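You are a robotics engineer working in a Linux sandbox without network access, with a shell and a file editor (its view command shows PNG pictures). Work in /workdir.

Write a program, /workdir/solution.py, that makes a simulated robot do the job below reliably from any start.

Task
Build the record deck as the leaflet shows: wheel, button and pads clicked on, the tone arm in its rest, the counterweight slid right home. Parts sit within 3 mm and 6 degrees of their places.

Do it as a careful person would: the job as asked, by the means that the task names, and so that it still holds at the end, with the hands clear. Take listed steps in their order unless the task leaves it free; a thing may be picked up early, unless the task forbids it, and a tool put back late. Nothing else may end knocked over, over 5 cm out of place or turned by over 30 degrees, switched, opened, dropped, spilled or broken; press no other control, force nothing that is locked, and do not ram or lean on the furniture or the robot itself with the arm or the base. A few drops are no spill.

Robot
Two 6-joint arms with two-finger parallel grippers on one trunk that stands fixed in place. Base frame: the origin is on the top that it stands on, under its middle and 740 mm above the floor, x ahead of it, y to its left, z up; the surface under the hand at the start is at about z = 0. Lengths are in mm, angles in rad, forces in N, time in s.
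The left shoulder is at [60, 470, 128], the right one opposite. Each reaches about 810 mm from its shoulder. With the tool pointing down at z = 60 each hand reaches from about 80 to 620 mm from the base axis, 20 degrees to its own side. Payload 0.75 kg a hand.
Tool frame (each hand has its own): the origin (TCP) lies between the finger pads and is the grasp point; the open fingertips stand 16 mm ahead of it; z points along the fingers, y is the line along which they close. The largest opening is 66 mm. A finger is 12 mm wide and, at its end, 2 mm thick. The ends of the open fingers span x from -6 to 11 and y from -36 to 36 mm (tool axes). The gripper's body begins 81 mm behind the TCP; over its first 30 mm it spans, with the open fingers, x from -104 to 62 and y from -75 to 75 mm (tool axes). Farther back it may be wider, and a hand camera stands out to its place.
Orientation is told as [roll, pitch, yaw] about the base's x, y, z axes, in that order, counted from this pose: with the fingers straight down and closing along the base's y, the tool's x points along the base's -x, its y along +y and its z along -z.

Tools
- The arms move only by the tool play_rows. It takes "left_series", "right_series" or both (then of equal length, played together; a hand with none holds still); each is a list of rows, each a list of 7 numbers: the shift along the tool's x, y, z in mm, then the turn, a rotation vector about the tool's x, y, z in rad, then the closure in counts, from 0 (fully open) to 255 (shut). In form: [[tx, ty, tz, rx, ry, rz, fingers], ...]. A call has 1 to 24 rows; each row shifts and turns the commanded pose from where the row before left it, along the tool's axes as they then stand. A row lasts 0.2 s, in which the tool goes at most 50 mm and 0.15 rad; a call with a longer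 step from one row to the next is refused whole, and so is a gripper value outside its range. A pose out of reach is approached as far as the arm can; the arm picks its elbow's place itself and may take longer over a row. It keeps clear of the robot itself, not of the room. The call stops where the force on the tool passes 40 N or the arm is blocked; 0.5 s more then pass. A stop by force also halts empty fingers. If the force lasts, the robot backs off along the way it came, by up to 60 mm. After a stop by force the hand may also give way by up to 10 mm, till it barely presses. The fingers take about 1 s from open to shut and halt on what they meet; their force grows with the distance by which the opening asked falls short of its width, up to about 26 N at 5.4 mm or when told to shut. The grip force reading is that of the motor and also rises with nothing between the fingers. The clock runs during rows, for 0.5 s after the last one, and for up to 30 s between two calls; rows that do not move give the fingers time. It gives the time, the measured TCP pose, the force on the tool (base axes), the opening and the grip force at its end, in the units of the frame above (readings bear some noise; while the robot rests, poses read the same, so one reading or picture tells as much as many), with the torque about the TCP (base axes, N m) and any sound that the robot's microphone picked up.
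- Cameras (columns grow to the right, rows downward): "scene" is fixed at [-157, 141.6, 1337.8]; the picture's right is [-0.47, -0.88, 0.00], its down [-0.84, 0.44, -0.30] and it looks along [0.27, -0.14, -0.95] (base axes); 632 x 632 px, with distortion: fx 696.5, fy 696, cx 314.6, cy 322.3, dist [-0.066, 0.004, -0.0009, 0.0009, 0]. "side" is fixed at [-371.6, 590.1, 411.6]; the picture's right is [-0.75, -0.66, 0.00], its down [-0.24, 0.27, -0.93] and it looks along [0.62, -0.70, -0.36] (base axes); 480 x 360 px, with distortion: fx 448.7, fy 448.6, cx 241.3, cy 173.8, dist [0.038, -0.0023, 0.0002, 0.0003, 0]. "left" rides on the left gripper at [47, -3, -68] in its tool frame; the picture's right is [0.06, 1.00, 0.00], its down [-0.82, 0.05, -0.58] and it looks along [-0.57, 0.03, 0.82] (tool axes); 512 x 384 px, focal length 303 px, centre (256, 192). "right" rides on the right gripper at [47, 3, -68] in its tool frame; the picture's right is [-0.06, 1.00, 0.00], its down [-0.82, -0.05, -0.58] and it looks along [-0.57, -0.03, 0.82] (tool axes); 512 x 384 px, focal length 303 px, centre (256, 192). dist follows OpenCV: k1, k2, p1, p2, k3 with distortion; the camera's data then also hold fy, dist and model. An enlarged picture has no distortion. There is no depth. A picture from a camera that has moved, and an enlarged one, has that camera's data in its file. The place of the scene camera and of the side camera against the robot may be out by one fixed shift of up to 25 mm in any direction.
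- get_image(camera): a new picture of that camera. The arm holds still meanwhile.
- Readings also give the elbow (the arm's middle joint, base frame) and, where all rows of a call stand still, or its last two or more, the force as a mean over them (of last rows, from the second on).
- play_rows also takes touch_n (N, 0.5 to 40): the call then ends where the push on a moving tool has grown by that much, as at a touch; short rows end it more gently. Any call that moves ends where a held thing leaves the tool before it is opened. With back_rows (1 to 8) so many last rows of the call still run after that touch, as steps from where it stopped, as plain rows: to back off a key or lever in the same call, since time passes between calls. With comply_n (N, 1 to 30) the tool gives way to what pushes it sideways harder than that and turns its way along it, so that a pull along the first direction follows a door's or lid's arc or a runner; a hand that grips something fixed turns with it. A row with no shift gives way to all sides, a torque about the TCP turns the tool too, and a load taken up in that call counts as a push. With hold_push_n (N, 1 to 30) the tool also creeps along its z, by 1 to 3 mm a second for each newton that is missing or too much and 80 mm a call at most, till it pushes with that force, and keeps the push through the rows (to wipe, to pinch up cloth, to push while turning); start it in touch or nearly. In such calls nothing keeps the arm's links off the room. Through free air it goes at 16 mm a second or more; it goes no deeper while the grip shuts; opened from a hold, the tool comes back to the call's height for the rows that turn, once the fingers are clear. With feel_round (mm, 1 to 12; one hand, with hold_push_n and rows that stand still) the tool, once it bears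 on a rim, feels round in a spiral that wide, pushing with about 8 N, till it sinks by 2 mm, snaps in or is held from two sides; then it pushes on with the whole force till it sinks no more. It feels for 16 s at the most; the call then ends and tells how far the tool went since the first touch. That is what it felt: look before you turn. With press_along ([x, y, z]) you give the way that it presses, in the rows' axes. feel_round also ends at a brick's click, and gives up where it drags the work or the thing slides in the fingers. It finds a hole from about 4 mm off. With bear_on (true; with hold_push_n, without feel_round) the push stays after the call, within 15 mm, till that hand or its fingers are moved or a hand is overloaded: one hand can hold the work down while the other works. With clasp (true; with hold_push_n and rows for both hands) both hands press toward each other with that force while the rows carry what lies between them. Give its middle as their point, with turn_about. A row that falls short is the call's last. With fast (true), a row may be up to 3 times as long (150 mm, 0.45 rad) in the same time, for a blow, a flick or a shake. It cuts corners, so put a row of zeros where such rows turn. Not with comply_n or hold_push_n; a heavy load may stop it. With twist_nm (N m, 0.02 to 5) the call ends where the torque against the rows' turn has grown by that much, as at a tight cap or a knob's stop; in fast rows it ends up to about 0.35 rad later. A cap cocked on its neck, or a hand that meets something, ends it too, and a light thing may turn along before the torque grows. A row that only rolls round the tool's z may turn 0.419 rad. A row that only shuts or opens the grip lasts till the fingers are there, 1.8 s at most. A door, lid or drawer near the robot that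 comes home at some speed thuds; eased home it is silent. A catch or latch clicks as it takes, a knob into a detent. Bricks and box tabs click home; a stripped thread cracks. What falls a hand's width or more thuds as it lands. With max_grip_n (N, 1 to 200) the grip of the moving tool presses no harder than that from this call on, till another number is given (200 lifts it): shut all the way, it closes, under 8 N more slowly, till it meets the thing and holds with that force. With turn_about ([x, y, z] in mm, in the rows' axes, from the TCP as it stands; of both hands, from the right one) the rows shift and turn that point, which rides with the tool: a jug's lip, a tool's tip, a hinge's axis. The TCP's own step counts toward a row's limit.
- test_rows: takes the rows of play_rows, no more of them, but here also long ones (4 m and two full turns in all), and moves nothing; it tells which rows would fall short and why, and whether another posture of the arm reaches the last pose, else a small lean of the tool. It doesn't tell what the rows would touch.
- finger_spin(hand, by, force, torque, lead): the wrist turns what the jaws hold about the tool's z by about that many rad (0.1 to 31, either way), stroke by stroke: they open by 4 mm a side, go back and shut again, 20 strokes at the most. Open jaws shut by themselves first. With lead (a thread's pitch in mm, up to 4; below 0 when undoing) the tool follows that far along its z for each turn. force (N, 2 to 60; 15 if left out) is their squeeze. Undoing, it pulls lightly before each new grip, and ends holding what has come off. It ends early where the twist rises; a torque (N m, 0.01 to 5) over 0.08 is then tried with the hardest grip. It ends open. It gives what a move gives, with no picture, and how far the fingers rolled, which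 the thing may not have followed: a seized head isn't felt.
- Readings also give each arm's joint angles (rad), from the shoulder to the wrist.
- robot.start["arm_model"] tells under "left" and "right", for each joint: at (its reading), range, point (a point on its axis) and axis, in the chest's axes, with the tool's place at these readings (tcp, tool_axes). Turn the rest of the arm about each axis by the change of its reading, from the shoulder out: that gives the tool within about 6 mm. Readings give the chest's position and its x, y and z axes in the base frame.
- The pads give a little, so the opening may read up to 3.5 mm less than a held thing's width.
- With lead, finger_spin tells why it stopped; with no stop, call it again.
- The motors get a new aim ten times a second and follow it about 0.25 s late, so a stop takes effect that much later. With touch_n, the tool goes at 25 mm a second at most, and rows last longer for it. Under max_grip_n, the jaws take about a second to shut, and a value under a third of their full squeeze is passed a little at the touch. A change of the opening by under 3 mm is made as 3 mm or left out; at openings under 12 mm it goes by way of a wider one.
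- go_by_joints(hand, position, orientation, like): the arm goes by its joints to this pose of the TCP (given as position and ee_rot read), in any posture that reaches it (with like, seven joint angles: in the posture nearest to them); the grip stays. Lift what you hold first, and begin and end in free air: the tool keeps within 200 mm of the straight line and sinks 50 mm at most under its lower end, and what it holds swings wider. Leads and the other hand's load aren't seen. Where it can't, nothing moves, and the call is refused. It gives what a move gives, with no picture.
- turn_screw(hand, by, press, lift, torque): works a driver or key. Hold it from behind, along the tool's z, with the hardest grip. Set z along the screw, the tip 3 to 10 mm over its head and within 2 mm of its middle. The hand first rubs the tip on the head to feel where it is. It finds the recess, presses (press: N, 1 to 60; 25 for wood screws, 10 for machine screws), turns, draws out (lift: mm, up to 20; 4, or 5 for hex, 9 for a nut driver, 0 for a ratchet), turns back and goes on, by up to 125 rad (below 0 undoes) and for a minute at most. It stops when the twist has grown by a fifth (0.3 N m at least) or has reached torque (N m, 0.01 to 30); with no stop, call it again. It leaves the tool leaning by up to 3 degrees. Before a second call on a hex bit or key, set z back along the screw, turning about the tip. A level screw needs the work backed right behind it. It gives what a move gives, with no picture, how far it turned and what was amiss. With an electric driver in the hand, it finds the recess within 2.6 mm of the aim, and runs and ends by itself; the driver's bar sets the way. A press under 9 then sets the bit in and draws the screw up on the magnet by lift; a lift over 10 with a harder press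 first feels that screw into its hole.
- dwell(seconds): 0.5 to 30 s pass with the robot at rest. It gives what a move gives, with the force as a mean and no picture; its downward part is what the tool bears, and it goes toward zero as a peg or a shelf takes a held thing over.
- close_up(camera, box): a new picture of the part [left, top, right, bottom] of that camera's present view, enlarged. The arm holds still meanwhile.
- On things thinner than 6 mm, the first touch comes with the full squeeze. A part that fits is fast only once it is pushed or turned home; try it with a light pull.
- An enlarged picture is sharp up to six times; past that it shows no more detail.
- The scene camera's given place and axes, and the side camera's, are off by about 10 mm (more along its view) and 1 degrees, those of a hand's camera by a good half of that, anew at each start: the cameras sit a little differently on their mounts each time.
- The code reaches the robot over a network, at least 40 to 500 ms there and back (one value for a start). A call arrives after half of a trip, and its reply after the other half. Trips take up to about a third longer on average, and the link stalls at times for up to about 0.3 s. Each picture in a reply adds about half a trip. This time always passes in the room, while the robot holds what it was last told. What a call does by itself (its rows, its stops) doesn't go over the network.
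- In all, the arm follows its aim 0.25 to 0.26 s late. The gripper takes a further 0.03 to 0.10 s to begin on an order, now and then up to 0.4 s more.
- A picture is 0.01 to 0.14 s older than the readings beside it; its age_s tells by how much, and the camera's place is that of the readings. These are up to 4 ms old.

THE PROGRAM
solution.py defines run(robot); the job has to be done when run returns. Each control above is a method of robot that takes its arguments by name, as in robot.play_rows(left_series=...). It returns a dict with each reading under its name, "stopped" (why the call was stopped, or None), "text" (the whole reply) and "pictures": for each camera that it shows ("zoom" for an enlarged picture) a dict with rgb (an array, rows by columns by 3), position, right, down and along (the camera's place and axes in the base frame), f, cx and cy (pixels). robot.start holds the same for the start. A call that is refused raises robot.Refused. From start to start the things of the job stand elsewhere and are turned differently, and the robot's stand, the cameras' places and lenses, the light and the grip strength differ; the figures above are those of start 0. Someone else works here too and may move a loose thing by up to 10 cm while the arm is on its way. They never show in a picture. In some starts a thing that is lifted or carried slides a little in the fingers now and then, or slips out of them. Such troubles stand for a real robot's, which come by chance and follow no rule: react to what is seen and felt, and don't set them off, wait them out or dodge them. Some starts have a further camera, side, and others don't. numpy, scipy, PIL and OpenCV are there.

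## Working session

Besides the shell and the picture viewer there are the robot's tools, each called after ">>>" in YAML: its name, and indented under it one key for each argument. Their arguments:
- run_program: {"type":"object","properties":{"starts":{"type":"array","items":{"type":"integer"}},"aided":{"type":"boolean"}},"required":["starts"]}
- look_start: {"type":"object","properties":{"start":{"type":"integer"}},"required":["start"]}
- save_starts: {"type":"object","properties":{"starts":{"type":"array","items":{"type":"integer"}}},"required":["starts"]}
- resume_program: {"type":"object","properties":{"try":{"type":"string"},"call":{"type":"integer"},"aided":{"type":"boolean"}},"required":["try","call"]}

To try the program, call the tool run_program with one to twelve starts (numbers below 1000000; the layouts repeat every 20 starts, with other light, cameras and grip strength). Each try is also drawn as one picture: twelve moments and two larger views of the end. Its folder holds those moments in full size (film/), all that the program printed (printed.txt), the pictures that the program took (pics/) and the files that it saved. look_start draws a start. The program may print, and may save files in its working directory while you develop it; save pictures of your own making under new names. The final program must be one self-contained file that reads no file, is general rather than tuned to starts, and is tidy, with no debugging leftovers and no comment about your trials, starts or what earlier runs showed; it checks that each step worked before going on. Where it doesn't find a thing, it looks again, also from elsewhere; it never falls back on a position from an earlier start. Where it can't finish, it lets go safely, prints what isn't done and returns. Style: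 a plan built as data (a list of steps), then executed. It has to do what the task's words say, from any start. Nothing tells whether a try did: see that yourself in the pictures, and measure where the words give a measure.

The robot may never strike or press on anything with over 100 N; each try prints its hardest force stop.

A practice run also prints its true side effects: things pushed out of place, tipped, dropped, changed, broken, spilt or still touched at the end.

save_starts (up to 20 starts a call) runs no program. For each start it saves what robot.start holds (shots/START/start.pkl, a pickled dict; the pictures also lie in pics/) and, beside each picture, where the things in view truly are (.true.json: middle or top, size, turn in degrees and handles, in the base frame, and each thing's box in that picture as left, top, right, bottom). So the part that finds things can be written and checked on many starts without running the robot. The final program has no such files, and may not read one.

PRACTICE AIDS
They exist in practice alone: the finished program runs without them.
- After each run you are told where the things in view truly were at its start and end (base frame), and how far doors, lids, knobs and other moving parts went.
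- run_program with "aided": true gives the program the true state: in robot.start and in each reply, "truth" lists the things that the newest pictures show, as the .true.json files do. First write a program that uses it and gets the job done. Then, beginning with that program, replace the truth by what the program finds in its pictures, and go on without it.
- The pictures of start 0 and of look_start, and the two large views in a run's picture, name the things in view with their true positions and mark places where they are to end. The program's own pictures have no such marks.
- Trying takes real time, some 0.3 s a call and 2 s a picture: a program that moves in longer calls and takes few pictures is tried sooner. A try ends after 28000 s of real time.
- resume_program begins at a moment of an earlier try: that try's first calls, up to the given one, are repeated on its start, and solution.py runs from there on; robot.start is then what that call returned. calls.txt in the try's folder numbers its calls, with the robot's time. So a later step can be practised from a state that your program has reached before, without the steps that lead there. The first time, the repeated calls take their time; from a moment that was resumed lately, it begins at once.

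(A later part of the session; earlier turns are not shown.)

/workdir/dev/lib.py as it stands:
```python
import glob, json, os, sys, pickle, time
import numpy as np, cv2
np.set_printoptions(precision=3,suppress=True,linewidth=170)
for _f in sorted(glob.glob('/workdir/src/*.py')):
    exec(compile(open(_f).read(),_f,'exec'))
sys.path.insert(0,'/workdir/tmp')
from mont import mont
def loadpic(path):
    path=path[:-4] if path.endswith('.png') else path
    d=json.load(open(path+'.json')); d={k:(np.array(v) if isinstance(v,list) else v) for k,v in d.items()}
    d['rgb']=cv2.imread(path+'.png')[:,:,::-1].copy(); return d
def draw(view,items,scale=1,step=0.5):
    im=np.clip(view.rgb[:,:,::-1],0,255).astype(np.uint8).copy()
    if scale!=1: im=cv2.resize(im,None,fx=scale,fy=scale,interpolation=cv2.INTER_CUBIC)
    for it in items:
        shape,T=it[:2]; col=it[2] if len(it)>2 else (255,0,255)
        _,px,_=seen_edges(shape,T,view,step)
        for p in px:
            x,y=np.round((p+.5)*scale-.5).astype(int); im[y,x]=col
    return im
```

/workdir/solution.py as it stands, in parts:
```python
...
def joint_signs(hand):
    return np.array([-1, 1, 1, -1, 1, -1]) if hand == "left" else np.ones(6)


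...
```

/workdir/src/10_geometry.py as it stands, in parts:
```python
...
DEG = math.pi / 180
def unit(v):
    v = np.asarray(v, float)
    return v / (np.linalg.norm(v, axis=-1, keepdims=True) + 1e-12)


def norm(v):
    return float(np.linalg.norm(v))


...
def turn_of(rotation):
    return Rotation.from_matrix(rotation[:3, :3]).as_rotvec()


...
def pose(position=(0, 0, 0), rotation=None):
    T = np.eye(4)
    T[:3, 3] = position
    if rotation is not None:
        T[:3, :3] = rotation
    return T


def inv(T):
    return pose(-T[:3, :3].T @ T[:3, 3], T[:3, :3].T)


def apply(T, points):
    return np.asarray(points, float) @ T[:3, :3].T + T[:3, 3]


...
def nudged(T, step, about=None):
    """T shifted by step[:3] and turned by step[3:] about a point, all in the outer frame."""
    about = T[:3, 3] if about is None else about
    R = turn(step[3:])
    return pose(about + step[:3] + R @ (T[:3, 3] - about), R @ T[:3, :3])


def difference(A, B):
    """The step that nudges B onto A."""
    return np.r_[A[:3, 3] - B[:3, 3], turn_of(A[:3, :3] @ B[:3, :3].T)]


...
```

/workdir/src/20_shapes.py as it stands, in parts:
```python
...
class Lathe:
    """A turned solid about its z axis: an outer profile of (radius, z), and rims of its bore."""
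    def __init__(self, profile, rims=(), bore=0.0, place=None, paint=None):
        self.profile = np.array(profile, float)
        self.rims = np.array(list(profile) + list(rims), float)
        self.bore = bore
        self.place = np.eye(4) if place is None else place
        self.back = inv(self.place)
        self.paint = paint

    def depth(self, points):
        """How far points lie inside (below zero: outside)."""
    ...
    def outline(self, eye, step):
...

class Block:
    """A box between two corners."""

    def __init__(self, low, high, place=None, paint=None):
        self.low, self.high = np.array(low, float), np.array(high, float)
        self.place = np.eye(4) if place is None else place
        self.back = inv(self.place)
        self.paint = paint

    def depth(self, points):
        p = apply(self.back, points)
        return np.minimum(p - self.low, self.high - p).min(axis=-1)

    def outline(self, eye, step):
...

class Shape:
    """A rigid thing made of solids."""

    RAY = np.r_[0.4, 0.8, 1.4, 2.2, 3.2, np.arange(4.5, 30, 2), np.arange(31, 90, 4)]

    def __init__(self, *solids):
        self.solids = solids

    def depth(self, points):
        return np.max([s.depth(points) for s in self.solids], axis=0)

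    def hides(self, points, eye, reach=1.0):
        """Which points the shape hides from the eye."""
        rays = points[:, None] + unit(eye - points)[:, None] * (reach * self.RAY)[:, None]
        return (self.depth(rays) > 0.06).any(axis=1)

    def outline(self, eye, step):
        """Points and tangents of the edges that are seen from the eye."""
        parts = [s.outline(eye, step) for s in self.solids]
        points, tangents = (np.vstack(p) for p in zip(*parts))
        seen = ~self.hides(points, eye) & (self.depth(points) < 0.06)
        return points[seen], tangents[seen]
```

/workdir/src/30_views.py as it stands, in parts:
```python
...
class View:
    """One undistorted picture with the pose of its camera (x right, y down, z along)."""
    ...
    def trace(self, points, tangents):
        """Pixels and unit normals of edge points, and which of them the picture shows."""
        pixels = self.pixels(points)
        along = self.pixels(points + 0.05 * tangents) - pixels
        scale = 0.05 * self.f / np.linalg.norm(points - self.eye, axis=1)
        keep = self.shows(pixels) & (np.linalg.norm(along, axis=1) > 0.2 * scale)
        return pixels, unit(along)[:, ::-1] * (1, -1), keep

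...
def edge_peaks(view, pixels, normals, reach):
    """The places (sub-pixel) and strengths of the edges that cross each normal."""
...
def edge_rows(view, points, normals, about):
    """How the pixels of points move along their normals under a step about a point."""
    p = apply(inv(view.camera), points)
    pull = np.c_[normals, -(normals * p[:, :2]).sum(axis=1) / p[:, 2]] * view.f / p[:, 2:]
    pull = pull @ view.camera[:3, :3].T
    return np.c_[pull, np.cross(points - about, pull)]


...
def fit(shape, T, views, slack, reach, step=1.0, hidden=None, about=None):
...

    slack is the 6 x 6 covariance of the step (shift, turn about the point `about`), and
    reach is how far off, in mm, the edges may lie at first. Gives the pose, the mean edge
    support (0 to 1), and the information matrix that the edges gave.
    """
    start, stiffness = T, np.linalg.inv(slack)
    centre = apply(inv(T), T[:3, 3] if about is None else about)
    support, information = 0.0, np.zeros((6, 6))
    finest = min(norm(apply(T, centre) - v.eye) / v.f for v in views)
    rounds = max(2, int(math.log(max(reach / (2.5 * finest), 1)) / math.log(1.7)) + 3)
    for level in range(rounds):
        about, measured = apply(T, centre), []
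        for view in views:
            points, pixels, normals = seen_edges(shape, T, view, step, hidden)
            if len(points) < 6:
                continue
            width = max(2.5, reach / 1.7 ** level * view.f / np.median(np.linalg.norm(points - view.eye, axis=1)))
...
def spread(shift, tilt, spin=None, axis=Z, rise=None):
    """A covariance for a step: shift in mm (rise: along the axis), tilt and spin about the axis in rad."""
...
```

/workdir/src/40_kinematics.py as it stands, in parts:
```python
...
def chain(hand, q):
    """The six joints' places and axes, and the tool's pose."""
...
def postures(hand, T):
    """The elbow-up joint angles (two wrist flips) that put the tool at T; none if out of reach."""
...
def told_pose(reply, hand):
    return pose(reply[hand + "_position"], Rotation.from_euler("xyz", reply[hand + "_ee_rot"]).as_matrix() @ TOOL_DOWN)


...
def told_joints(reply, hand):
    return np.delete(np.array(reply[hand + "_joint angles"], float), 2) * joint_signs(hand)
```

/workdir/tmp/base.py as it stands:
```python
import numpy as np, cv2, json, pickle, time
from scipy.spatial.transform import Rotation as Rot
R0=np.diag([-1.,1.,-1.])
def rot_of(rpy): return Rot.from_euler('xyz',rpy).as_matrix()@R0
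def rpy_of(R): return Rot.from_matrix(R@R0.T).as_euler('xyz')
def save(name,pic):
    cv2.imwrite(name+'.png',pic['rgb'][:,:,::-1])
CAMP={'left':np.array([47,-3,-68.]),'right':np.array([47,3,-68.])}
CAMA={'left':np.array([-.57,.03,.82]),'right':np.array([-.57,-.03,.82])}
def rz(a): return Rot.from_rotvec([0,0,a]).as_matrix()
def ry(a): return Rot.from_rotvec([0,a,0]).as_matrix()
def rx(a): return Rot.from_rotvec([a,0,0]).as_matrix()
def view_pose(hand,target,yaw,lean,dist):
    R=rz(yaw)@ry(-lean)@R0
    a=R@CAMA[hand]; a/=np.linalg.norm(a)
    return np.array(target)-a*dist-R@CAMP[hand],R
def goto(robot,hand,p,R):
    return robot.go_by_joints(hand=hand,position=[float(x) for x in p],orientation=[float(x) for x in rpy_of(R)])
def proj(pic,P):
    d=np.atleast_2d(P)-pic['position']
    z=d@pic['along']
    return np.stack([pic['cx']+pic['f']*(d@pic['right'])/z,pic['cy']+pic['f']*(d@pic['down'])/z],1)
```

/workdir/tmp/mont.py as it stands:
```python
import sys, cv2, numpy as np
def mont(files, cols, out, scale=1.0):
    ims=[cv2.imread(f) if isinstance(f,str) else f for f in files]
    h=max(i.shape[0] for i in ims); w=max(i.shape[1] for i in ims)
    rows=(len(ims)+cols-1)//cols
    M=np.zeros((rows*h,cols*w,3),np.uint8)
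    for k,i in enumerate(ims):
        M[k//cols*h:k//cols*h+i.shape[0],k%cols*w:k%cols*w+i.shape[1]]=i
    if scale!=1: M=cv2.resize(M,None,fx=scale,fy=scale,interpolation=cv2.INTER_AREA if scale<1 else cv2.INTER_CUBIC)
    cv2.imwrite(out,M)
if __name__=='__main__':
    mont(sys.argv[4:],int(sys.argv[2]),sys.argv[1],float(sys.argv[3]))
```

View /workdir/tmp/m1.png

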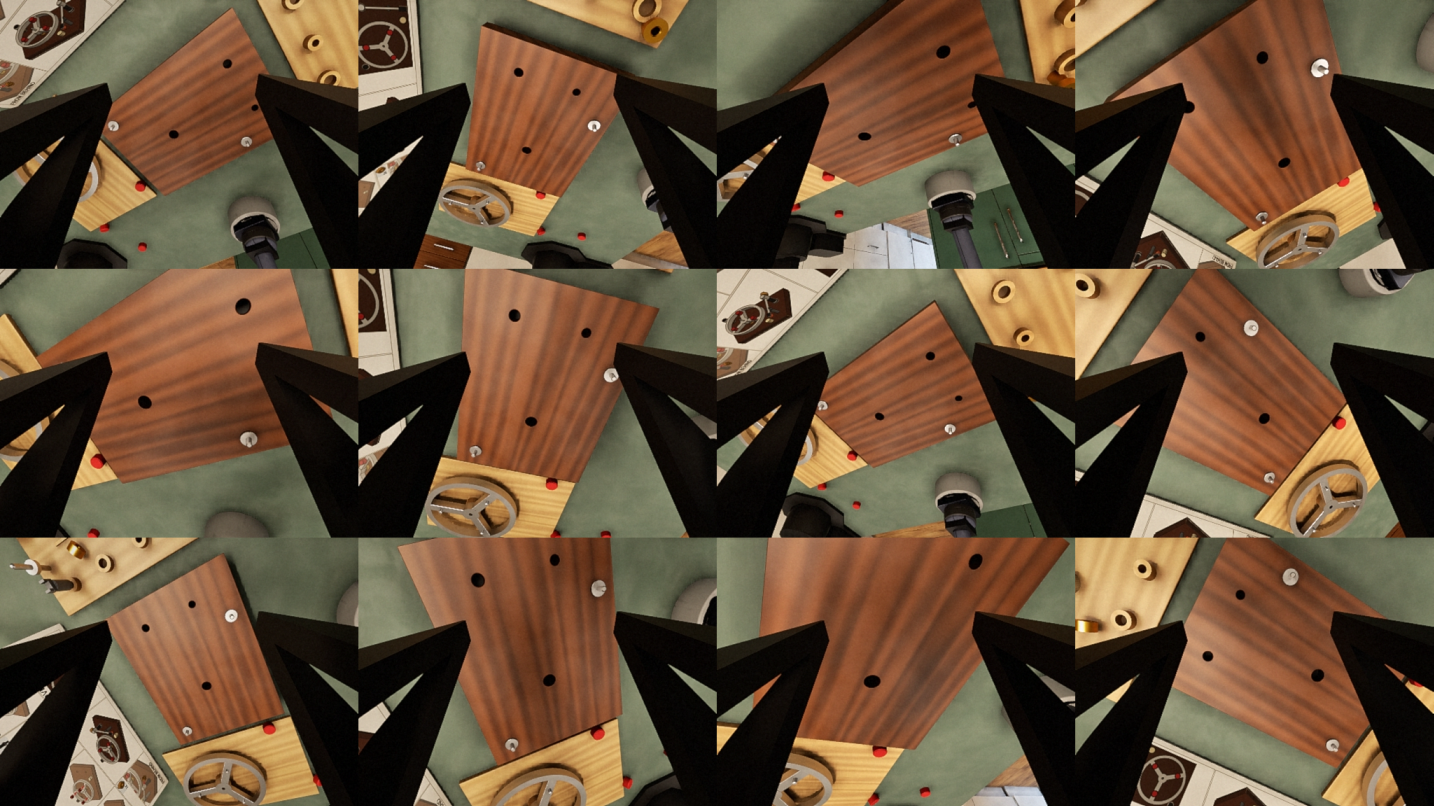

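```bash
cd /workdir; sed -i 's/self.rims = np.array(list(profile) + list(rims), float)/self.rims = np.unique(np.array(list(profile) + list(rims), float), axis=0)/' src/20_shapes.py
cat >> dev/lib.py <<'E'
def darkmask(view):
    g=cv2.GaussianBlur(view.rgb.max(2),(0,0),1.5)<45
    n,l,st,_=cv2.connectedComponentsWithStats(g.astype(np.uint8))
    m=np.isin(l,[i for i in range(1,n) if st[i,4]>4000]).astype(np.uint8)
    view.covered=cv2.dilate(m,np.ones((15,15),np.uint8))
def shape_fit(make,par,free,items,iters=6,step=0.7,width=3.0,slack=None,verbose=True,hidden=None):
    """items: list of [view(s),T]; jointly fits shape parameters and poses. make(par)->Shape"""
    par=dict(par); slack=spread(20,0.2) if slack is None else slack; st=np.linalg.inv(slack)
    for it in range(iters):
        sh=make(par); H=np.eye(len(free))*1.0; g=np.zeros(len(free)); keepers=[]; res=[]
        others=[make({**par,k:par[k]+0.02}) for k in free]
        for item in items:
            views,T=item[:2]; views=views if isinstance(views,list) else [views]
            A=st.copy(); B=np.zeros((6,len(free))); a=np.zeros(6)
            for view in views:
                eye=apply(inv(T),view.eye)
                def raw(s):
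                    ps=[x.outline(eye,step) for x in s.solids]; return [np.vstack(p) for p in zip(*ps)]
                P,Tn=raw(sh); seen=~sh.hides(P,eye)&(sh.depth(P)<0.06); P,Tn=P[seen],Tn[seen]
                W=apply(T,P); px,nn,keep=view.trace(W,Tn@T[:3,:3].T); P,Tn,W,px,nn=P[keep],Tn[keep],W[keep],px[keep],nn[keep]
                if len(P)<5: continue
                rows=edge_rows(view,W,nn,T[:3,3]); cols=[]
                from scipy.spatial import cKDTree
                for o in others:
                    Q,_=raw(o); _,ix=cKDTree(Q).query(P); d=Q[ix]-P; d-=Tn*(d*Tn).sum(1)[:,None]
                    d[np.linalg.norm(d,axis=1)>0.06]=0
                    cols.append((rows[:,:3]*(d@T[:3,:3].T)).sum(1)/0.02)
                C=np.array(cols).T
                wd=width*(2 if it<iters//3 else 1)
                pl,sg=edge_peaks(view,px,nn,1.5*wd); w=sg*np.exp(-.5*(pl/(wd*.45))**2); tg=(w*pl).sum(1)/(w.sum(1)+1e-9); tr=w.max(1)/(w.max(1)+.25)
                A+=rows.T@(rows*tr[:,None]); B+=rows.T@(C*tr[:,None]); a+=rows.T@(tr*tg); H+=C.T@(C*tr[:,None]); g+=C.T@(tr*tg); res.append((tr*tg**2).sum()/tr.sum())
            Ai=np.linalg.inv(A); H-=B.T@Ai@B; g-=B.T@Ai@a; keepers.append((Ai,B,a))
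        d=np.linalg.solve(H,g)
        for k,x in zip(free,d): par[k]+=x
        for item,(Ai,B,a) in zip(items,keepers): item[1]=nudged(item[1],Ai@(a-B@d))
    if verbose:
        sd=np.sqrt(np.diag(np.linalg.inv(H)))
        print('rms px',np.sqrt(np.mean(res)).round(3),' '.join(f'{k}={par[k]:.2f}({s:.2f})' for k,s in zip(free,sd)))
    return par
E
cat > dev/plinth1.py <<'E'
exec(open('dev/lib.py').read())
def pin(p,x,y): return Lathe([(p['fr'],0),(p['fr'],p['fh']-.5),(p['fr']-.5,p['fh']),(p['pr'],p['fh']),(p['pr'],p['ph']-1.2),(p['pr']-1.2,p['ph'])],place=pose((x,y,0)))
def make(p):
    return Shape(Block((-p['L'],-135,-p['th']),(p['L'],135,0)),*[Lathe([(p[k+'r'],0)]*2,place=pose((p[k+'x'],p[k+'y'],0))) for k in 'abc'],pin(p,p['dx'],p['dy']),pin(p,p['ex'],p['ey']))
par=dict(L=100,th=28,ax=0,ay=35,ar=8.3,bx=46,by=-95,br=6.3,cx=-34,cy=-95,cr=5.3,dx=72,dy=107,ex=-78,ey=-57,fr=9,fh=3,pr=3,ph=14)
items=[];recs=[]
for s in range(3):
    log,z=pickle.load(open(f'runs/005_start{s}/log.pkl','rb'))
    for e in log+[dict(pic=z,pl=log[0]['pl'],hand='scene')]:
        v=View(e['pic']); 
        if e['hand']!='scene': darkmask(v)
        T=pose([e['pl'][0],e['pl'][1],38]); t0=time.time()
        T,sup,inf=fit(make(par),T,[v],spread(15,0.06),25,step=2,about=v.eye if e['hand']!='scene' else None)
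        print(s,e['hand'],round(sup,2),T[:3,3],turn_of(T)/DEG,round(time.time()-t0,2))
        if sup>0.3: items.append([v,T]); e['s']=s; recs.append(e)
par=shape_fit(make,par,list(par),items,iters=6,step=1.5,width=2)
for e,it in zip(recs,items): e['Tcp']=inv(it[0].told)@it[1]; e['told']=it[0].told; del e['pic']
pickle.dump(recs,open('tmp/calib.pkl','wb'))
mont([draw(v,[(make(par),T)],2,1.5) for v,T in items[:4]],2,'tmp/m1.png')
E
python3 dev/plinth1.py > tmp/o.txt; head -30 tmp/o.txt; tail -1 tmp/o.txt; awk '$3<0.4' tmp/o.txt | wc -l
```

```text
0Traceback (most recent call last):
  File "/workdir/dev/plinth1.py", line 13, in <module>
    T,sup,inf=fit(make(par),T,[v],spread(15,0.06),25,step=2,about=v.eye if e['hand']!='scene' else None)
              ~~~^^^^^^^^^^^^^^^^^^^^^^^^^^^^^^^^^^^^^^^^^^^^^^^^^^^^^^^^^^^^^^^^^^^^^^^^^^^^^^^^^^^^^^^
  File "/workdir/src/30_views.py", line 102, in fit
    rounds = max(2, int(math.log(max(reach / (2.5 * finest), 1)) / math.log(1.7)) + 3)
                                     ~~~~~~^~~~~~~~~~~~~~~~
ZeroDivisionError: float division by zero
```

```bash
cd /workdir; sed -i 's/finest = min(norm(apply(T, centre) - v.eye) \/ v.f for v in views)/finest = min(norm(T[:3, 3] - v.eye) \/ v.f for v in views)/' src/30_views.py
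python3 dev/plinth1.py > tmp/o.txt; head -30 tmp/o.txt; tail -1 tmp/o.txt; awk '$3<0.4' tmp/o.txt | wc -l
```

```text
0 right 0.66 [275.275 -30.867  31.663] [-0.147 -0.982  0.411] 0.09
0 right 0.69 [270.008 -30.898  33.492] [-0.094 -0.771  0.321] 0.09
0 right 0.62 [273.042 -30.898  28.788] [ 0.075 -1.13   0.103] 0.1
0 right 0.61 [263.609 -28.836  33.906] [ 0.507 -0.578  0.153] 0.09
0 right 0.64 [274.022 -28.303  34.377] [ 0.244 -1.158  0.287] 0.09
0 right 0.64 [268.097 -31.165  33.106] [ 0.523 -0.397  0.429] 0.09
0 right 0.66 [275.575 -30.717  30.847] [ 0.029 -0.838  0.297] 0.09
0 right 0.67 [261.895 -25.636  35.998] [ 0.336 -0.412 -0.184] 0.09
0 right 0.73 [262.59  -27.364  34.561] [ 0.221 -0.122  0.195] 0.08
0 right 0.66 [264.065 -30.691  33.232] [ 0.369 -0.301  0.134] 0.09
0 right 0.73 [268.72  -31.97   32.097] [ 0.355 -0.937  0.252] 0.09
0 right 0.66 [260.649 -24.911  34.262] [ 0.44  -1.024 -0.198] 0.1
0 right 0.64 [267.965 -31.751  31.576] [ 0.151 -0.806  0.246] 0.1
0 right 0.64 [260.924 -24.506  35.602] [ 0.439 -0.937 -0.322] 0.09
0 right 0.66 [274.158 -30.642  31.518] [-0.308 -1.203 -0.099] 0.09
0 right 0.71 [269.017 -31.357  33.694] [ 0.352 -0.226  0.683] 0.09
0 right 0.67 [263.826 -27.573  34.65 ] [ 0.389 -0.744 -0.077] 0.1
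0 right 0.23 [281.595 -20.77   23.719] [ 4.218  2.264 -0.959] 0.11
0 right 0.65 [270.658 -29.968  34.535] [-0.052 -0.553  0.364] 0.08
0 right 0.67 [269.53  -32.944  32.9  ] [ 0.025 -0.382  0.532] 0.09
0 right 0.68 [262.354 -26.578  34.214] [ 0.478 -0.544  0.175] 0.09
0 right 0.47 [265.497 -25.992  31.255] [1.547 2.256 1.804] 0.08
0 right 0.65 [265.079 -31.433  32.74 ] [ 0.31  -0.509  0.194] 0.09
0 right 0.65 [267.024 -32.151  32.752] [ 0.653 -0.481  0.479] 0.08
0 left 0.63 [265.699 -20.413  37.995] [ 1.351 -0.212 -1.016] 0.1
0 left 0.68 [268.742 -18.603  36.719] [ 1.217 -0.302 -0.547] 0.1
0 left 0.64 [265.67  -23.73   37.429] [ 1.355  0.162 -1.219] 0.08
0 left 0.22 [273.182 -37.081  29.718] [2.043 1.809 0.348] 0.08
0 left 0.67 [265.759 -21.235  40.499] [ 1.404  0.314 -1.543] 0.07
0 left 0.64 [268.975 -23.884  40.439] [ 1.44   0.364 -1.453] 0.09
rms px 0.409 L=99.94(0.02) th=22.43(0.17) ax=-0.03(0.03) ay=35.11(0.03) ar=8.04(0.02) bx=45.16(0.04) by=-95.14(0.03) br=6.11(0.02) cx=-34.98(0.04) cy=-95.11(0.03) cr=5.14(0.02) dx=71.61(0.03) dy=106.71(0.03) ex=-79.15(0.03) ey=-56.02(0.03) fr=8.89(0.01) fh=2.64(0.03) pr=2.88(0.01) ph=13.90(0.04)
25
```

```bash
cd /workdir; cat > dev/calib1.py <<'E'
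exec(open('dev/lib.py').read())
from scipy.optimize import least_squares
recs=[e for e in pickle.load(open('tmp/calib.pkl','rb')) if e['hand']!='scene']
M={}
for h in ('left','right'):
  for s in range(3):
    L=[inv(told_pose(e['r'],h))@e['told'] for e in recs if e['hand']==h and e['s']==s]
    P=np.array([l[:3,3] for l in L]); R=Rotation.from_matrix([l[:3,:3] for l in L]); M[h]=pose(P.mean(0),R.mean().as_matrix())
    print(h,s,P.mean(0),P.std(0),R.mean().as_rotvec().round(5).tolist(),(R*R.mean().inv()).as_rotvec().std(0)/DEG)
  d=np.array([difference(chain(h,told_joints(e['r'],h))[2],told_pose(e['r'],h)) for e in recs if e['hand']==h]); print('fk-told',d.mean(0),d.std(0))
def grav(h,q):
    pl,ax,T=chain(h,q); ends=np.vstack([pl[1:],T[:3,3]])
    mass=[0,.8,.33,.4,.12,.55]; frac=[0,.7,.5,.5,.5,-0.3]
    com=pl+(ends-pl)*np.array(frac)[:,None]
    return np.array([sum(ax[j]@np.cross(com[k]-pl[j],-Z*9.81e-3*mass[k]) for k in range(j,6)) for j in range(6)])
for e in recs:
    h=e['hand']; q=told_joints(e['r'],h); T=e['told']@inv(M[h]); e['q']=min(postures(h,T),key=lambda a:norm(a-q)); e['qc']=min(postures(h,e['cmd']),key=lambda a:norm(a-q)); e['g']=grav(h,e['q'])
    e['C']=pose([e['pl'][0],e['pl'][1],38])@inv(e['Tcp'])
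pickle.dump((recs,M),open('tmp/calib2.pkl','wb'))
for s in range(3):
  for h in ('left','right'):
    E=[e for e in recs if e['hand']==h and e['s']==s]
    def res(x,mode,raw=False):
        out=[]
        for e in E:
            q=e['q']+x[:6]*DEG
            if mode>=1: q=q+x[18:24]*e['g']*DEG
            if mode>=2: q=q+x[24:30]*np.tanh(e['g']/0.03)*DEG
            if mode>=3: q=q+x[30:36]*np.sign(e['qc']-e['q'])*DEG
            C=nudged(chain(h,q)[2]@M[h]@nudged(np.eye(4),x[6:12]*[1,1,1,DEG,DEG,DEG]),x[12:18]*[1,1,1,DEG,DEG,DEG],np.zeros(3))
            out.append(difference(C,e['C'])/[1,1,1,DEG,DEG,DEG])
        out=np.array(out)
        if raw: return out
        return np.r_[(out/[.5,.5,.5,.1,.1,.1]).ravel(),x[:6]/2,x[6:9]/5,x[9:12]/1,x[12:15]/[.3,.3,2],x[15:18]/.02,x[18:]/2]
    for mode in range(4):
        r=least_squares(res,np.zeros(36),args=(mode,),loss='cauchy',f_scale=2); o=res(r.x,mode,True)
        print(s,h,len(E),mode,'med',1.48*np.median(abs(o),0))
    print('   off',r.x[:6],'cam',r.x[6:12],'base',r.x[12:15]); print('   comp',r.x[18:24],'lash',r.x[24:30],'dir',r.x[30:])
E
python3 dev/calib1.py
```

```text
left 0 [ 47.005  -2.5   -68.241] [0.288 0.21  0.218] [-0.4905, -0.46202, 1.45896] [0.047 0.035 0.036]
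left 1 [ 47.195  -2.688 -68.258] [0.262 0.328 0.217] [-0.48968, -0.4617, 1.45925] [0.044 0.062 0.048]
left 2 [ 47.242  -2.605 -68.282] [0.282 0.332 0.165] [-0.48966, -0.46217, 1.459] [0.046 0.048 0.028]
fk-told [-0.022  0.11  -0.264  0.001  0.    -0.001] [0.225 0.249 0.294 0.001 0.001 0.001]
right 0 [ 47.519   2.731 -68.509] [0.189 0.17  0.183] [-0.46858, -0.49778, 1.57376] [0.036 0.041 0.037]
right 1 [ 46.902   2.727 -68.706] [0.159 0.171 0.171] [-0.46917, -0.49714, 1.57434] [0.042 0.05  0.041]
right 2 [ 46.894   2.802 -68.74 ] [0.127 0.233 0.149] [-0.46928, -0.49711, 1.57447] [0.038 0.046 0.043]
fk-told [-0.02  -0.114 -0.227 -0.001  0.     0.001] [0.238 0.193 0.302 0.001 0.001 0.001]
0 left 22 0 med [0.672 0.504 0.434 0.076 0.112 0.05 ]
0 left 22 1 med [0.67  0.539 0.405 0.073 0.103 0.056]
0 left 22 2 med [0.615 0.557 0.422 0.071 0.104 0.057]
0 left 22 3 med [0.47  0.594 0.407 0.059 0.095 0.055]
   off [-0.765 -0.045  0.099  0.143 -1.879 -0.726] cam [ 2.069 -3.81   1.336 -0.269 -0.367 -0.592] base [-0.097 -0.167 -0.965]
   comp [ 0.    -0.007 -0.018  0.41  -0.305  0.   ] lash [-0.    -0.045  0.099 -0.066 -0.004 -0.   ] dir [-0.024  0.045 -0.006  0.015 -0.001 -0.033]
0 right 23 0 med [0.451 0.359 0.422 0.084 0.086 0.04 ]
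0 right 23 1 med [0.41  0.304 0.451 0.069 0.077 0.03 ]
0 right 23 2 med [0.379 0.314 0.444 0.073 0.096 0.031]
0 right 23 3 med [0.378 0.339 0.313 0.075 0.086 0.028]
   off [-0.633 -0.183 -0.104  0.206  1.119  0.278] cam [-1.042  7.779 -2.058 -0.337 -0.374 -0.131] base [ 0.077  0.065 -0.945]
   comp [0.    0.016 0.159 0.045 0.165 0.   ] lash [ 0.    -0.183 -0.104 -0.059 -0.039 -0.   ] dir [-0.003  0.013  0.016 -0.003  0.026 -0.011]
1 left 14 0 med [1.019 0.643 0.832 0.195 0.103 0.194]
1 left 14 1 med [0.931 0.673 0.948 0.113 0.081 0.189]
1 left 14 2 med [0.943 0.671 1.103 0.095 0.089 0.19 ]
1 left 14 3 med [0.485 1.049 0.719 0.146 0.096 0.1  ]
   off [-0.038  0.024  0.682 -0.439 -0.578 -2.557] cam [ 4.632  2.87   2.214 -0.076  0.282 -0.556] base [-0.356  0.103 -1.31 ]
   comp [-0.    -0.038 -0.347 -0.044  1.765 -0.   ] lash [-0.     0.024  0.682  0.002 -0.043  0.   ] dir [ 0.025  0.047 -0.119 -0.009  0.059 -0.115]
1 right 24 0 med [0.438 0.175 0.184 0.045 0.091 0.016]
1 right 24 1 med [0.402 0.151 0.23  0.048 0.088 0.014]
1 right 24 2 med [0.466 0.184 0.207 0.046 0.087 0.018]
1 right 24 3 med [0.438 0.25  0.19  0.05  0.083 0.018]
   off [-0.678 -0.287 -0.059  0.455  1.31   1.181] cam [ 7.182 -1.945  0.343 -0.364 -0.371 -0.108] base [ 0.135 -0.465 -1.012]
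   comp [-0.     0.009  0.112  0.058  0.191  0.   ] lash [ 0.    -0.287 -0.059 -0.032 -0.041  0.   ] dir [ 0.016  0.024  0.016 -0.009 -0.004  0.017]
2 left 22 0 med [0.301 0.436 0.479 0.094 0.119 0.064]
2 left 22 1 med [0.363 0.498 0.325 0.112 0.107 0.063]
2 left 22 2 med [0.345 0.474 0.357 0.095 0.126 0.066]
2 left 22 3 med [0.405 0.423 0.353 0.088 0.108 0.072]
   off [-0.785  0.167  0.208  0.625 -1.736 -1.318] cam [ 0.055 -0.571  4.804  0.128  0.217 -0.218] base [-0.119 -0.257 -1.096]
   comp [-0.    -0.027 -0.169  0.072  0.55  -0.   ] lash [ 0.     0.167  0.208 -0.087 -0.056  0.   ] dir [-0.014 -0.167 -0.001 -0.002 -0.003 -0.039]
2 right 22 0 med [0.344 0.386 0.33  0.086 0.077 0.027]
2 right 22 1 med [0.313 0.409 0.227 0.082 0.07  0.035]
2 right 22 2 med [0.319 0.418 0.224 0.077 0.07  0.039]
2 right 22 3 med [0.243 0.417 0.24  0.075 0.08  0.02 ]
   off [ 0.118  0.018 -0.05  -0.774  1.18  -1.426] cam [-2.293  3.91   8.06   0.03   0.771  0.17 ] base [ 5.295  0.433 -0.1  ]
   comp [-0.    -0.008  0.145 -0.175 -0.061 -0.   ] lash [-0.     0.018 -0.05   0.007 -0.008 -0.   ] dir [ 0.009 -0.018 -0.001  0.008  0.032  0.002]
```

```bash
cd /workdir
cat tmp/base.py src/00* src/10* src/40* > solution.py; cat >> solution.py <<'E'
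def run(robot):
    D=np.radians; log=[]
    def go(hand,p,R):
        Q=max(postures(hand,pose(p,R)),key=joint_room)
        return robot.go_by_joints(hand=hand,position=list(map(float,p)),orientation=rpy_of(R).tolist(),like=np.insert(Q*joint_signs(hand),2,0).tolist())
    for hand,y in (('left',330),('right',-330)):
        go(hand,[260,y,200],ry(D(25))@R0)
        for g in (0,90,160,215,255):
            r=robot.play_rows(**{hand+'_series':[[0,0,0,0,0,0,g]]*2})
            print(hand,g,r[hand+'_gripper_width'],r[hand+'_grip_force'],r['clock'])
            log.append((hand,r[hand+'_gripper_width'],robot.get_image(camera=hand)['pictures'][hand]))
            if g in(0,255): 
                log.append((hand,r[hand+'_gripper_width'],robot.close_up(camera=hand,box=[110,60,410,285] if g==0 else [190,90,330,195])['pictures']['zoom']))
        robot.play_rows(**{hand+'_series':[[0,0,0,0,0,0,0]]*2})
    pickle.dump(log,open('log.pkl','wb'))
    R=rz(D(-80))@ry(-D(50))@R0
    go('left',[290,250,200],R)
    for yaw,g in ((90,0),(0,0),(0,160),(180,160)):
        go('right',[320,-60,150],rz(D(yaw))@R0)
        robot.play_rows(right_series=[[0,0,0,0,0,0,g]]*2)
        pic=robot.get_image(camera='left')['pictures']['left']
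        u,v=proj(pic,[320,-60,215])[0]
        robot.close_up(camera='left',box=[u-128,v-96,u+128,v+96])
        u,v=proj(pic,[320,-60,165])[0]
        robot.close_up(camera='left',box=[u-52,v-39,u+52,v+39])
E
```

```text
(no output)
```

>>> run_program:
  starts: [0]

```text
start 0: the program ran to its end; ended at 36 s after 49 calls; force stops 0; side effects: none; picture: runs/006_start0/film.png
truly, at the start (base frame, mm): brass bearing middle [186.0, -220.0, 24.0], turned -107.0 degrees; platter spindle middle [419.0, -274.0, 45.0], turned -104.0 degrees; spoked platter middle [340.0, 250.0, 31.0], turned -90.0 degrees; arm pillar middle [434.0, -340.0, 44.0], turned 39.0 degrees; arm rest middle [395.0, -235.0, 44.0], turned -90.0 degrees; silver tone arm middle [306.0, -375.0, 30.0], turned -90.0 degrees; counterweight middle [357.0, -269.0, 19.0], turned 109.0 degrees; drive wheel middle [131.0, -294.0, 12.0], turned 165.0 degrees; cream start button middle [322.0, -310.0, 17.0], turned -84.0 degrees; red record pad middle [151.0, 316.0, 10.0], turned 73.0 degrees; red record pad middle [42.0, 289.0, 6.0], turned -117.0 degrees; red record pad middle [204.0, 147.0, 14.0], turned -2.0 degrees; record deck plinth middle [270.0, -30.0, 26.0], turned -90.0 degrees; leaflet middle [562.0, 11.0, 133.0], turned -90.0 degrees; parts board middle [300.0, -310.0, 17.0], turned -90.0 degrees; parts board middle [300.0, 250.0, 14.0], turned -90.0 degrees
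truly, at the end (base frame, mm): brass bearing middle [186.0, -220.0, 24.0], turned -107.0 degrees; platter spindle middle [419.0, -274.0, 45.0], turned -104.0 degrees; spoked platter middle [340.0, 250.0, 31.0], turned -90.0 degrees; arm pillar middle [434.0, -340.0, 44.0], turned 39.0 degrees; arm rest middle [395.0, -235.0, 44.0], turned -90.0 degrees; silver tone arm middle [306.0, -375.0, 30.0], turned -90.0 degrees; counterweight middle [357.0, -269.0, 19.0], turned 109.0 degrees; drive wheel middle [131.0, -294.0, 12.0], turned 165.0 degrees; cream start button middle [322.0, -310.0, 17.0], turned -84.0 degrees; red record pad middle [151.0, 316.0, 10.0], turned 73.0 degrees; red record pad middle [42.0, 289.0, 6.0], turned -117.0 degrees; red record pad middle [204.0, 147.0, 14.0], turned -2.0 degrees; record deck plinth middle [270.0, -30.0, 26.0], turned -90.0 degrees; parts board middle [300.0, 250.0, 14.0], turned -90.0 degrees; leaflet middle [562.0, 11.0, 133.0], turned -90.0 degrees; parts board middle [300.0, -310.0, 17.0], turned -90.0 degrees
left 0 66.0 0.1 3.5
left 90 43.0 0.0 5.0
left 160 25.0 0.0 6.3
left 215 10.0 0.0 7.6
left 255 0.0 20.5 8.9
right 0 66.0 0.0 13.1
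right 90 43.0 0.2 14.5
right 160 25.0 0.2 15.8
right 215 10.0 0.1 17.1
right 255 0.0 19.9 18.4
```

```bash
cd /workdir; python3 - <<'E'
import glob,cv2,sys
sys.path.insert(0,'tmp'); from mont import mont
Zs=sorted(glob.glob('runs/006*/pics/*zoom.png'))
import numpy as np
g=lambda f:(255*(cv2.imread(f)/255.)**0.55).astype(np.uint8)
mont([g(f) for f in Zs[:4]]+[g(f)[::-1,::-1] for f in Zs[4:]],4,'tmp/m1.png')
E
```

```text
(no output)
```

View /workdir/tmp/m1.png

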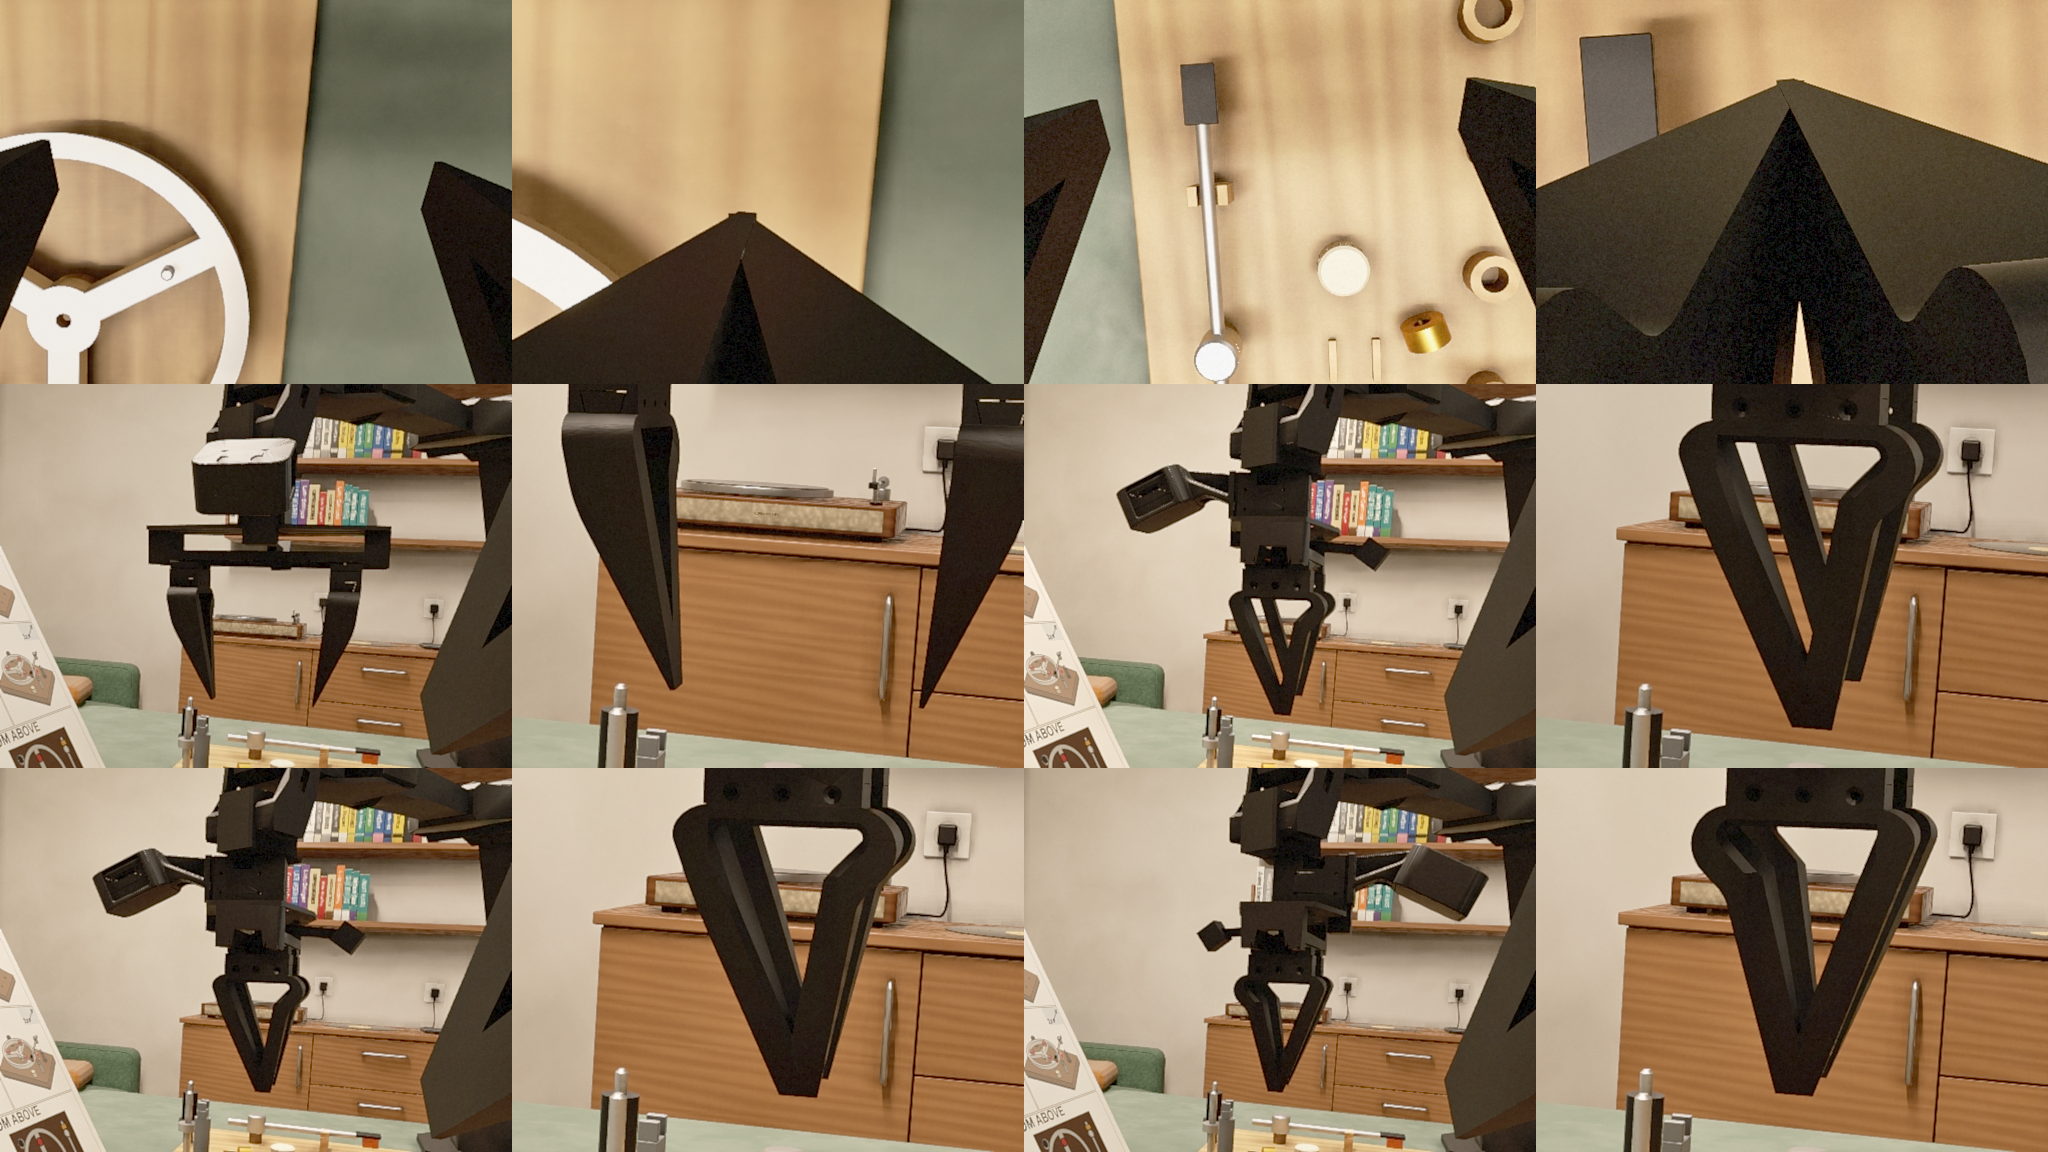

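```bash
cd /workdir; python3 - <<'E'
import re
s=open('src/20_shapes.py').read()
a=s.index('class Block:'); b=s.index('class Shape:')
new='''class Prism:
    """A convex solid between two rectangles, each given as (x low, x high, y low, y high, z)."""

    FACES = ((0, 1, 3, 2), (4, 5, 7, 6), (0, 1, 5, 4), (2, 3, 7, 6), (0, 2, 6, 4), (1, 3, 7, 5))

    def __init__(self, foot, top, place=None, paint=None):
        corners = [(x, y, r[4]) for r in (foot, top) for x in r[:2] for y in r[2:4]]
        self.corners = apply(np.eye(4) if place is None else place, corners)
        self.faces = self.corners[np.array(self.FACES)]
        normals = unit(np.cross(self.faces[:, 2] - self.faces[:, 0], self.faces[:, 3] - self.faces[:, 1]))
        outward = self.faces.mean(axis=1) - self.corners.mean(axis=0)
        self.normals = normals * np.sign((normals * outward).sum(axis=1))[:, None]
        self.levels = np.einsum("fi,fci->fc", self.normals, self.faces).max(axis=1)
        self.paint = paint

    def depth(self, points):
        return (self.levels - points @ self.normals.T).min(axis=-1)

    def outline(self, eye, step):
        points, tangents = [], []
        for i, j in itertools.combinations(range(8), 2):
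            if i ^ j in (1, 2, 4):
                edge = self.corners[j] - self.corners[i]
                n = max(2, min(60, int(norm(edge) / step)))
                points.append(self.corners[i] + np.outer((np.arange(n) + 0.5) / n, edge))
                tangents.append(np.tile(unit(edge), (n, 1)))
        return np.vstack(points), np.vstack(tangents)

    def skin(self, step):
        points, normals = [], []
        for (a, b, c, d), normal in zip(self.faces, self.normals):
            u, v = (np.linspace(0, 1, 2 + int(norm(e) / step))[:, None] for e in (b - a, d - a))
            near, far = a + u * (b - a), d + u * (c - d)
            points.append((near[:, None] + v * (far - near)[:, None]).reshape(-1, 3))
            normals.append(np.tile(normal, (len(points[-1]), 1)))
        return np.vstack(points), np.vstack(normals)


def block(low, high, **more):
    sides = (low[0], high[0], low[1], high[1])
    return Prism((*sides, low[2]), (*sides, high[2]), **more)


'''
open('src/20_shapes.py','w').write(s[:a]+new+s[b:])
s=open('dev/lib.py').read()
s=s.replace("""        sh=make(par); H=np.eye""","""        H=np.eye""").replace("""        others=[make({**par,k:par[k]+0.02}) for k in free]
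""","").replace("""                eye=apply(inv(T),view.eye)
""","""                eye=apply(inv(T),view.eye); ex=getattr(view,'extra',{})
                sh=make({**par,**ex}); others=[make({**par,**ex,k:par[k]+0.02}) for k in free]
""")
open('dev/lib.py','w').write(s)
E
sed -i 's/Block(/block(/' dev/plinth1.py
cat > dev/finger1.py <<'E'
exec(open('dev/lib.py').read())
def make(p):
    S=[]
    for s in (-1,1):
        h=p['w']/2
        S.append(Prism((p['X0'],p['X1'],s*(h+p['A']),s*(h+p['B']),-14),(p['x0'],p['x1'],s*(h+p['a']),s*(h+p['b']),p['z'])))
    return Shape(*S)
par=dict(x0=-3.5,x1=8.5,a=0,b=1.5,z=16,X0=-14,X1=20,A=1,B=13)
recs,M=pickle.load(open('tmp/calib2.pkl','rb'))
cam={'left':[2.069,-3.81,1.336,-0.269,-0.367,-0.592],'right':[-1.042,7.779,-2.058,-0.337,-0.374,-0.131]}
log=pickle.load(open('runs/006_start0/log.pkl','rb'))
items=[]
for h in ('left','right'):
    C=M[h]@nudged(np.eye(4),np.array(cam[h])*[1,1,1,DEG,DEG,DEG]); vs=[]
    for hh,w,pic in log:
        if hh==h:
            v=View(pic,C); v.extra=dict(w=w); vs.append(v)
    items.append([vs,np.eye(4)])
ims=[]
for vs,T in items:
    for v in vs[1:3]+vs[4:5]+vs[6:]:
        v2=View(dict(rgb=255*(v.rgb/255)**.6,f=v.f,cx=v.centre[0]+.5,cy=v.centre[1]+.5,position=[0,0,0],right=X,down=Y,along=Z),v.camera)
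        ims.append(draw(v2,[(make({**par,**v.extra}),T)],1,0.2))
mont(ims,4,'tmp/m1.png')
E
python3 dev/finger1.py
```

```text
(no output)
```

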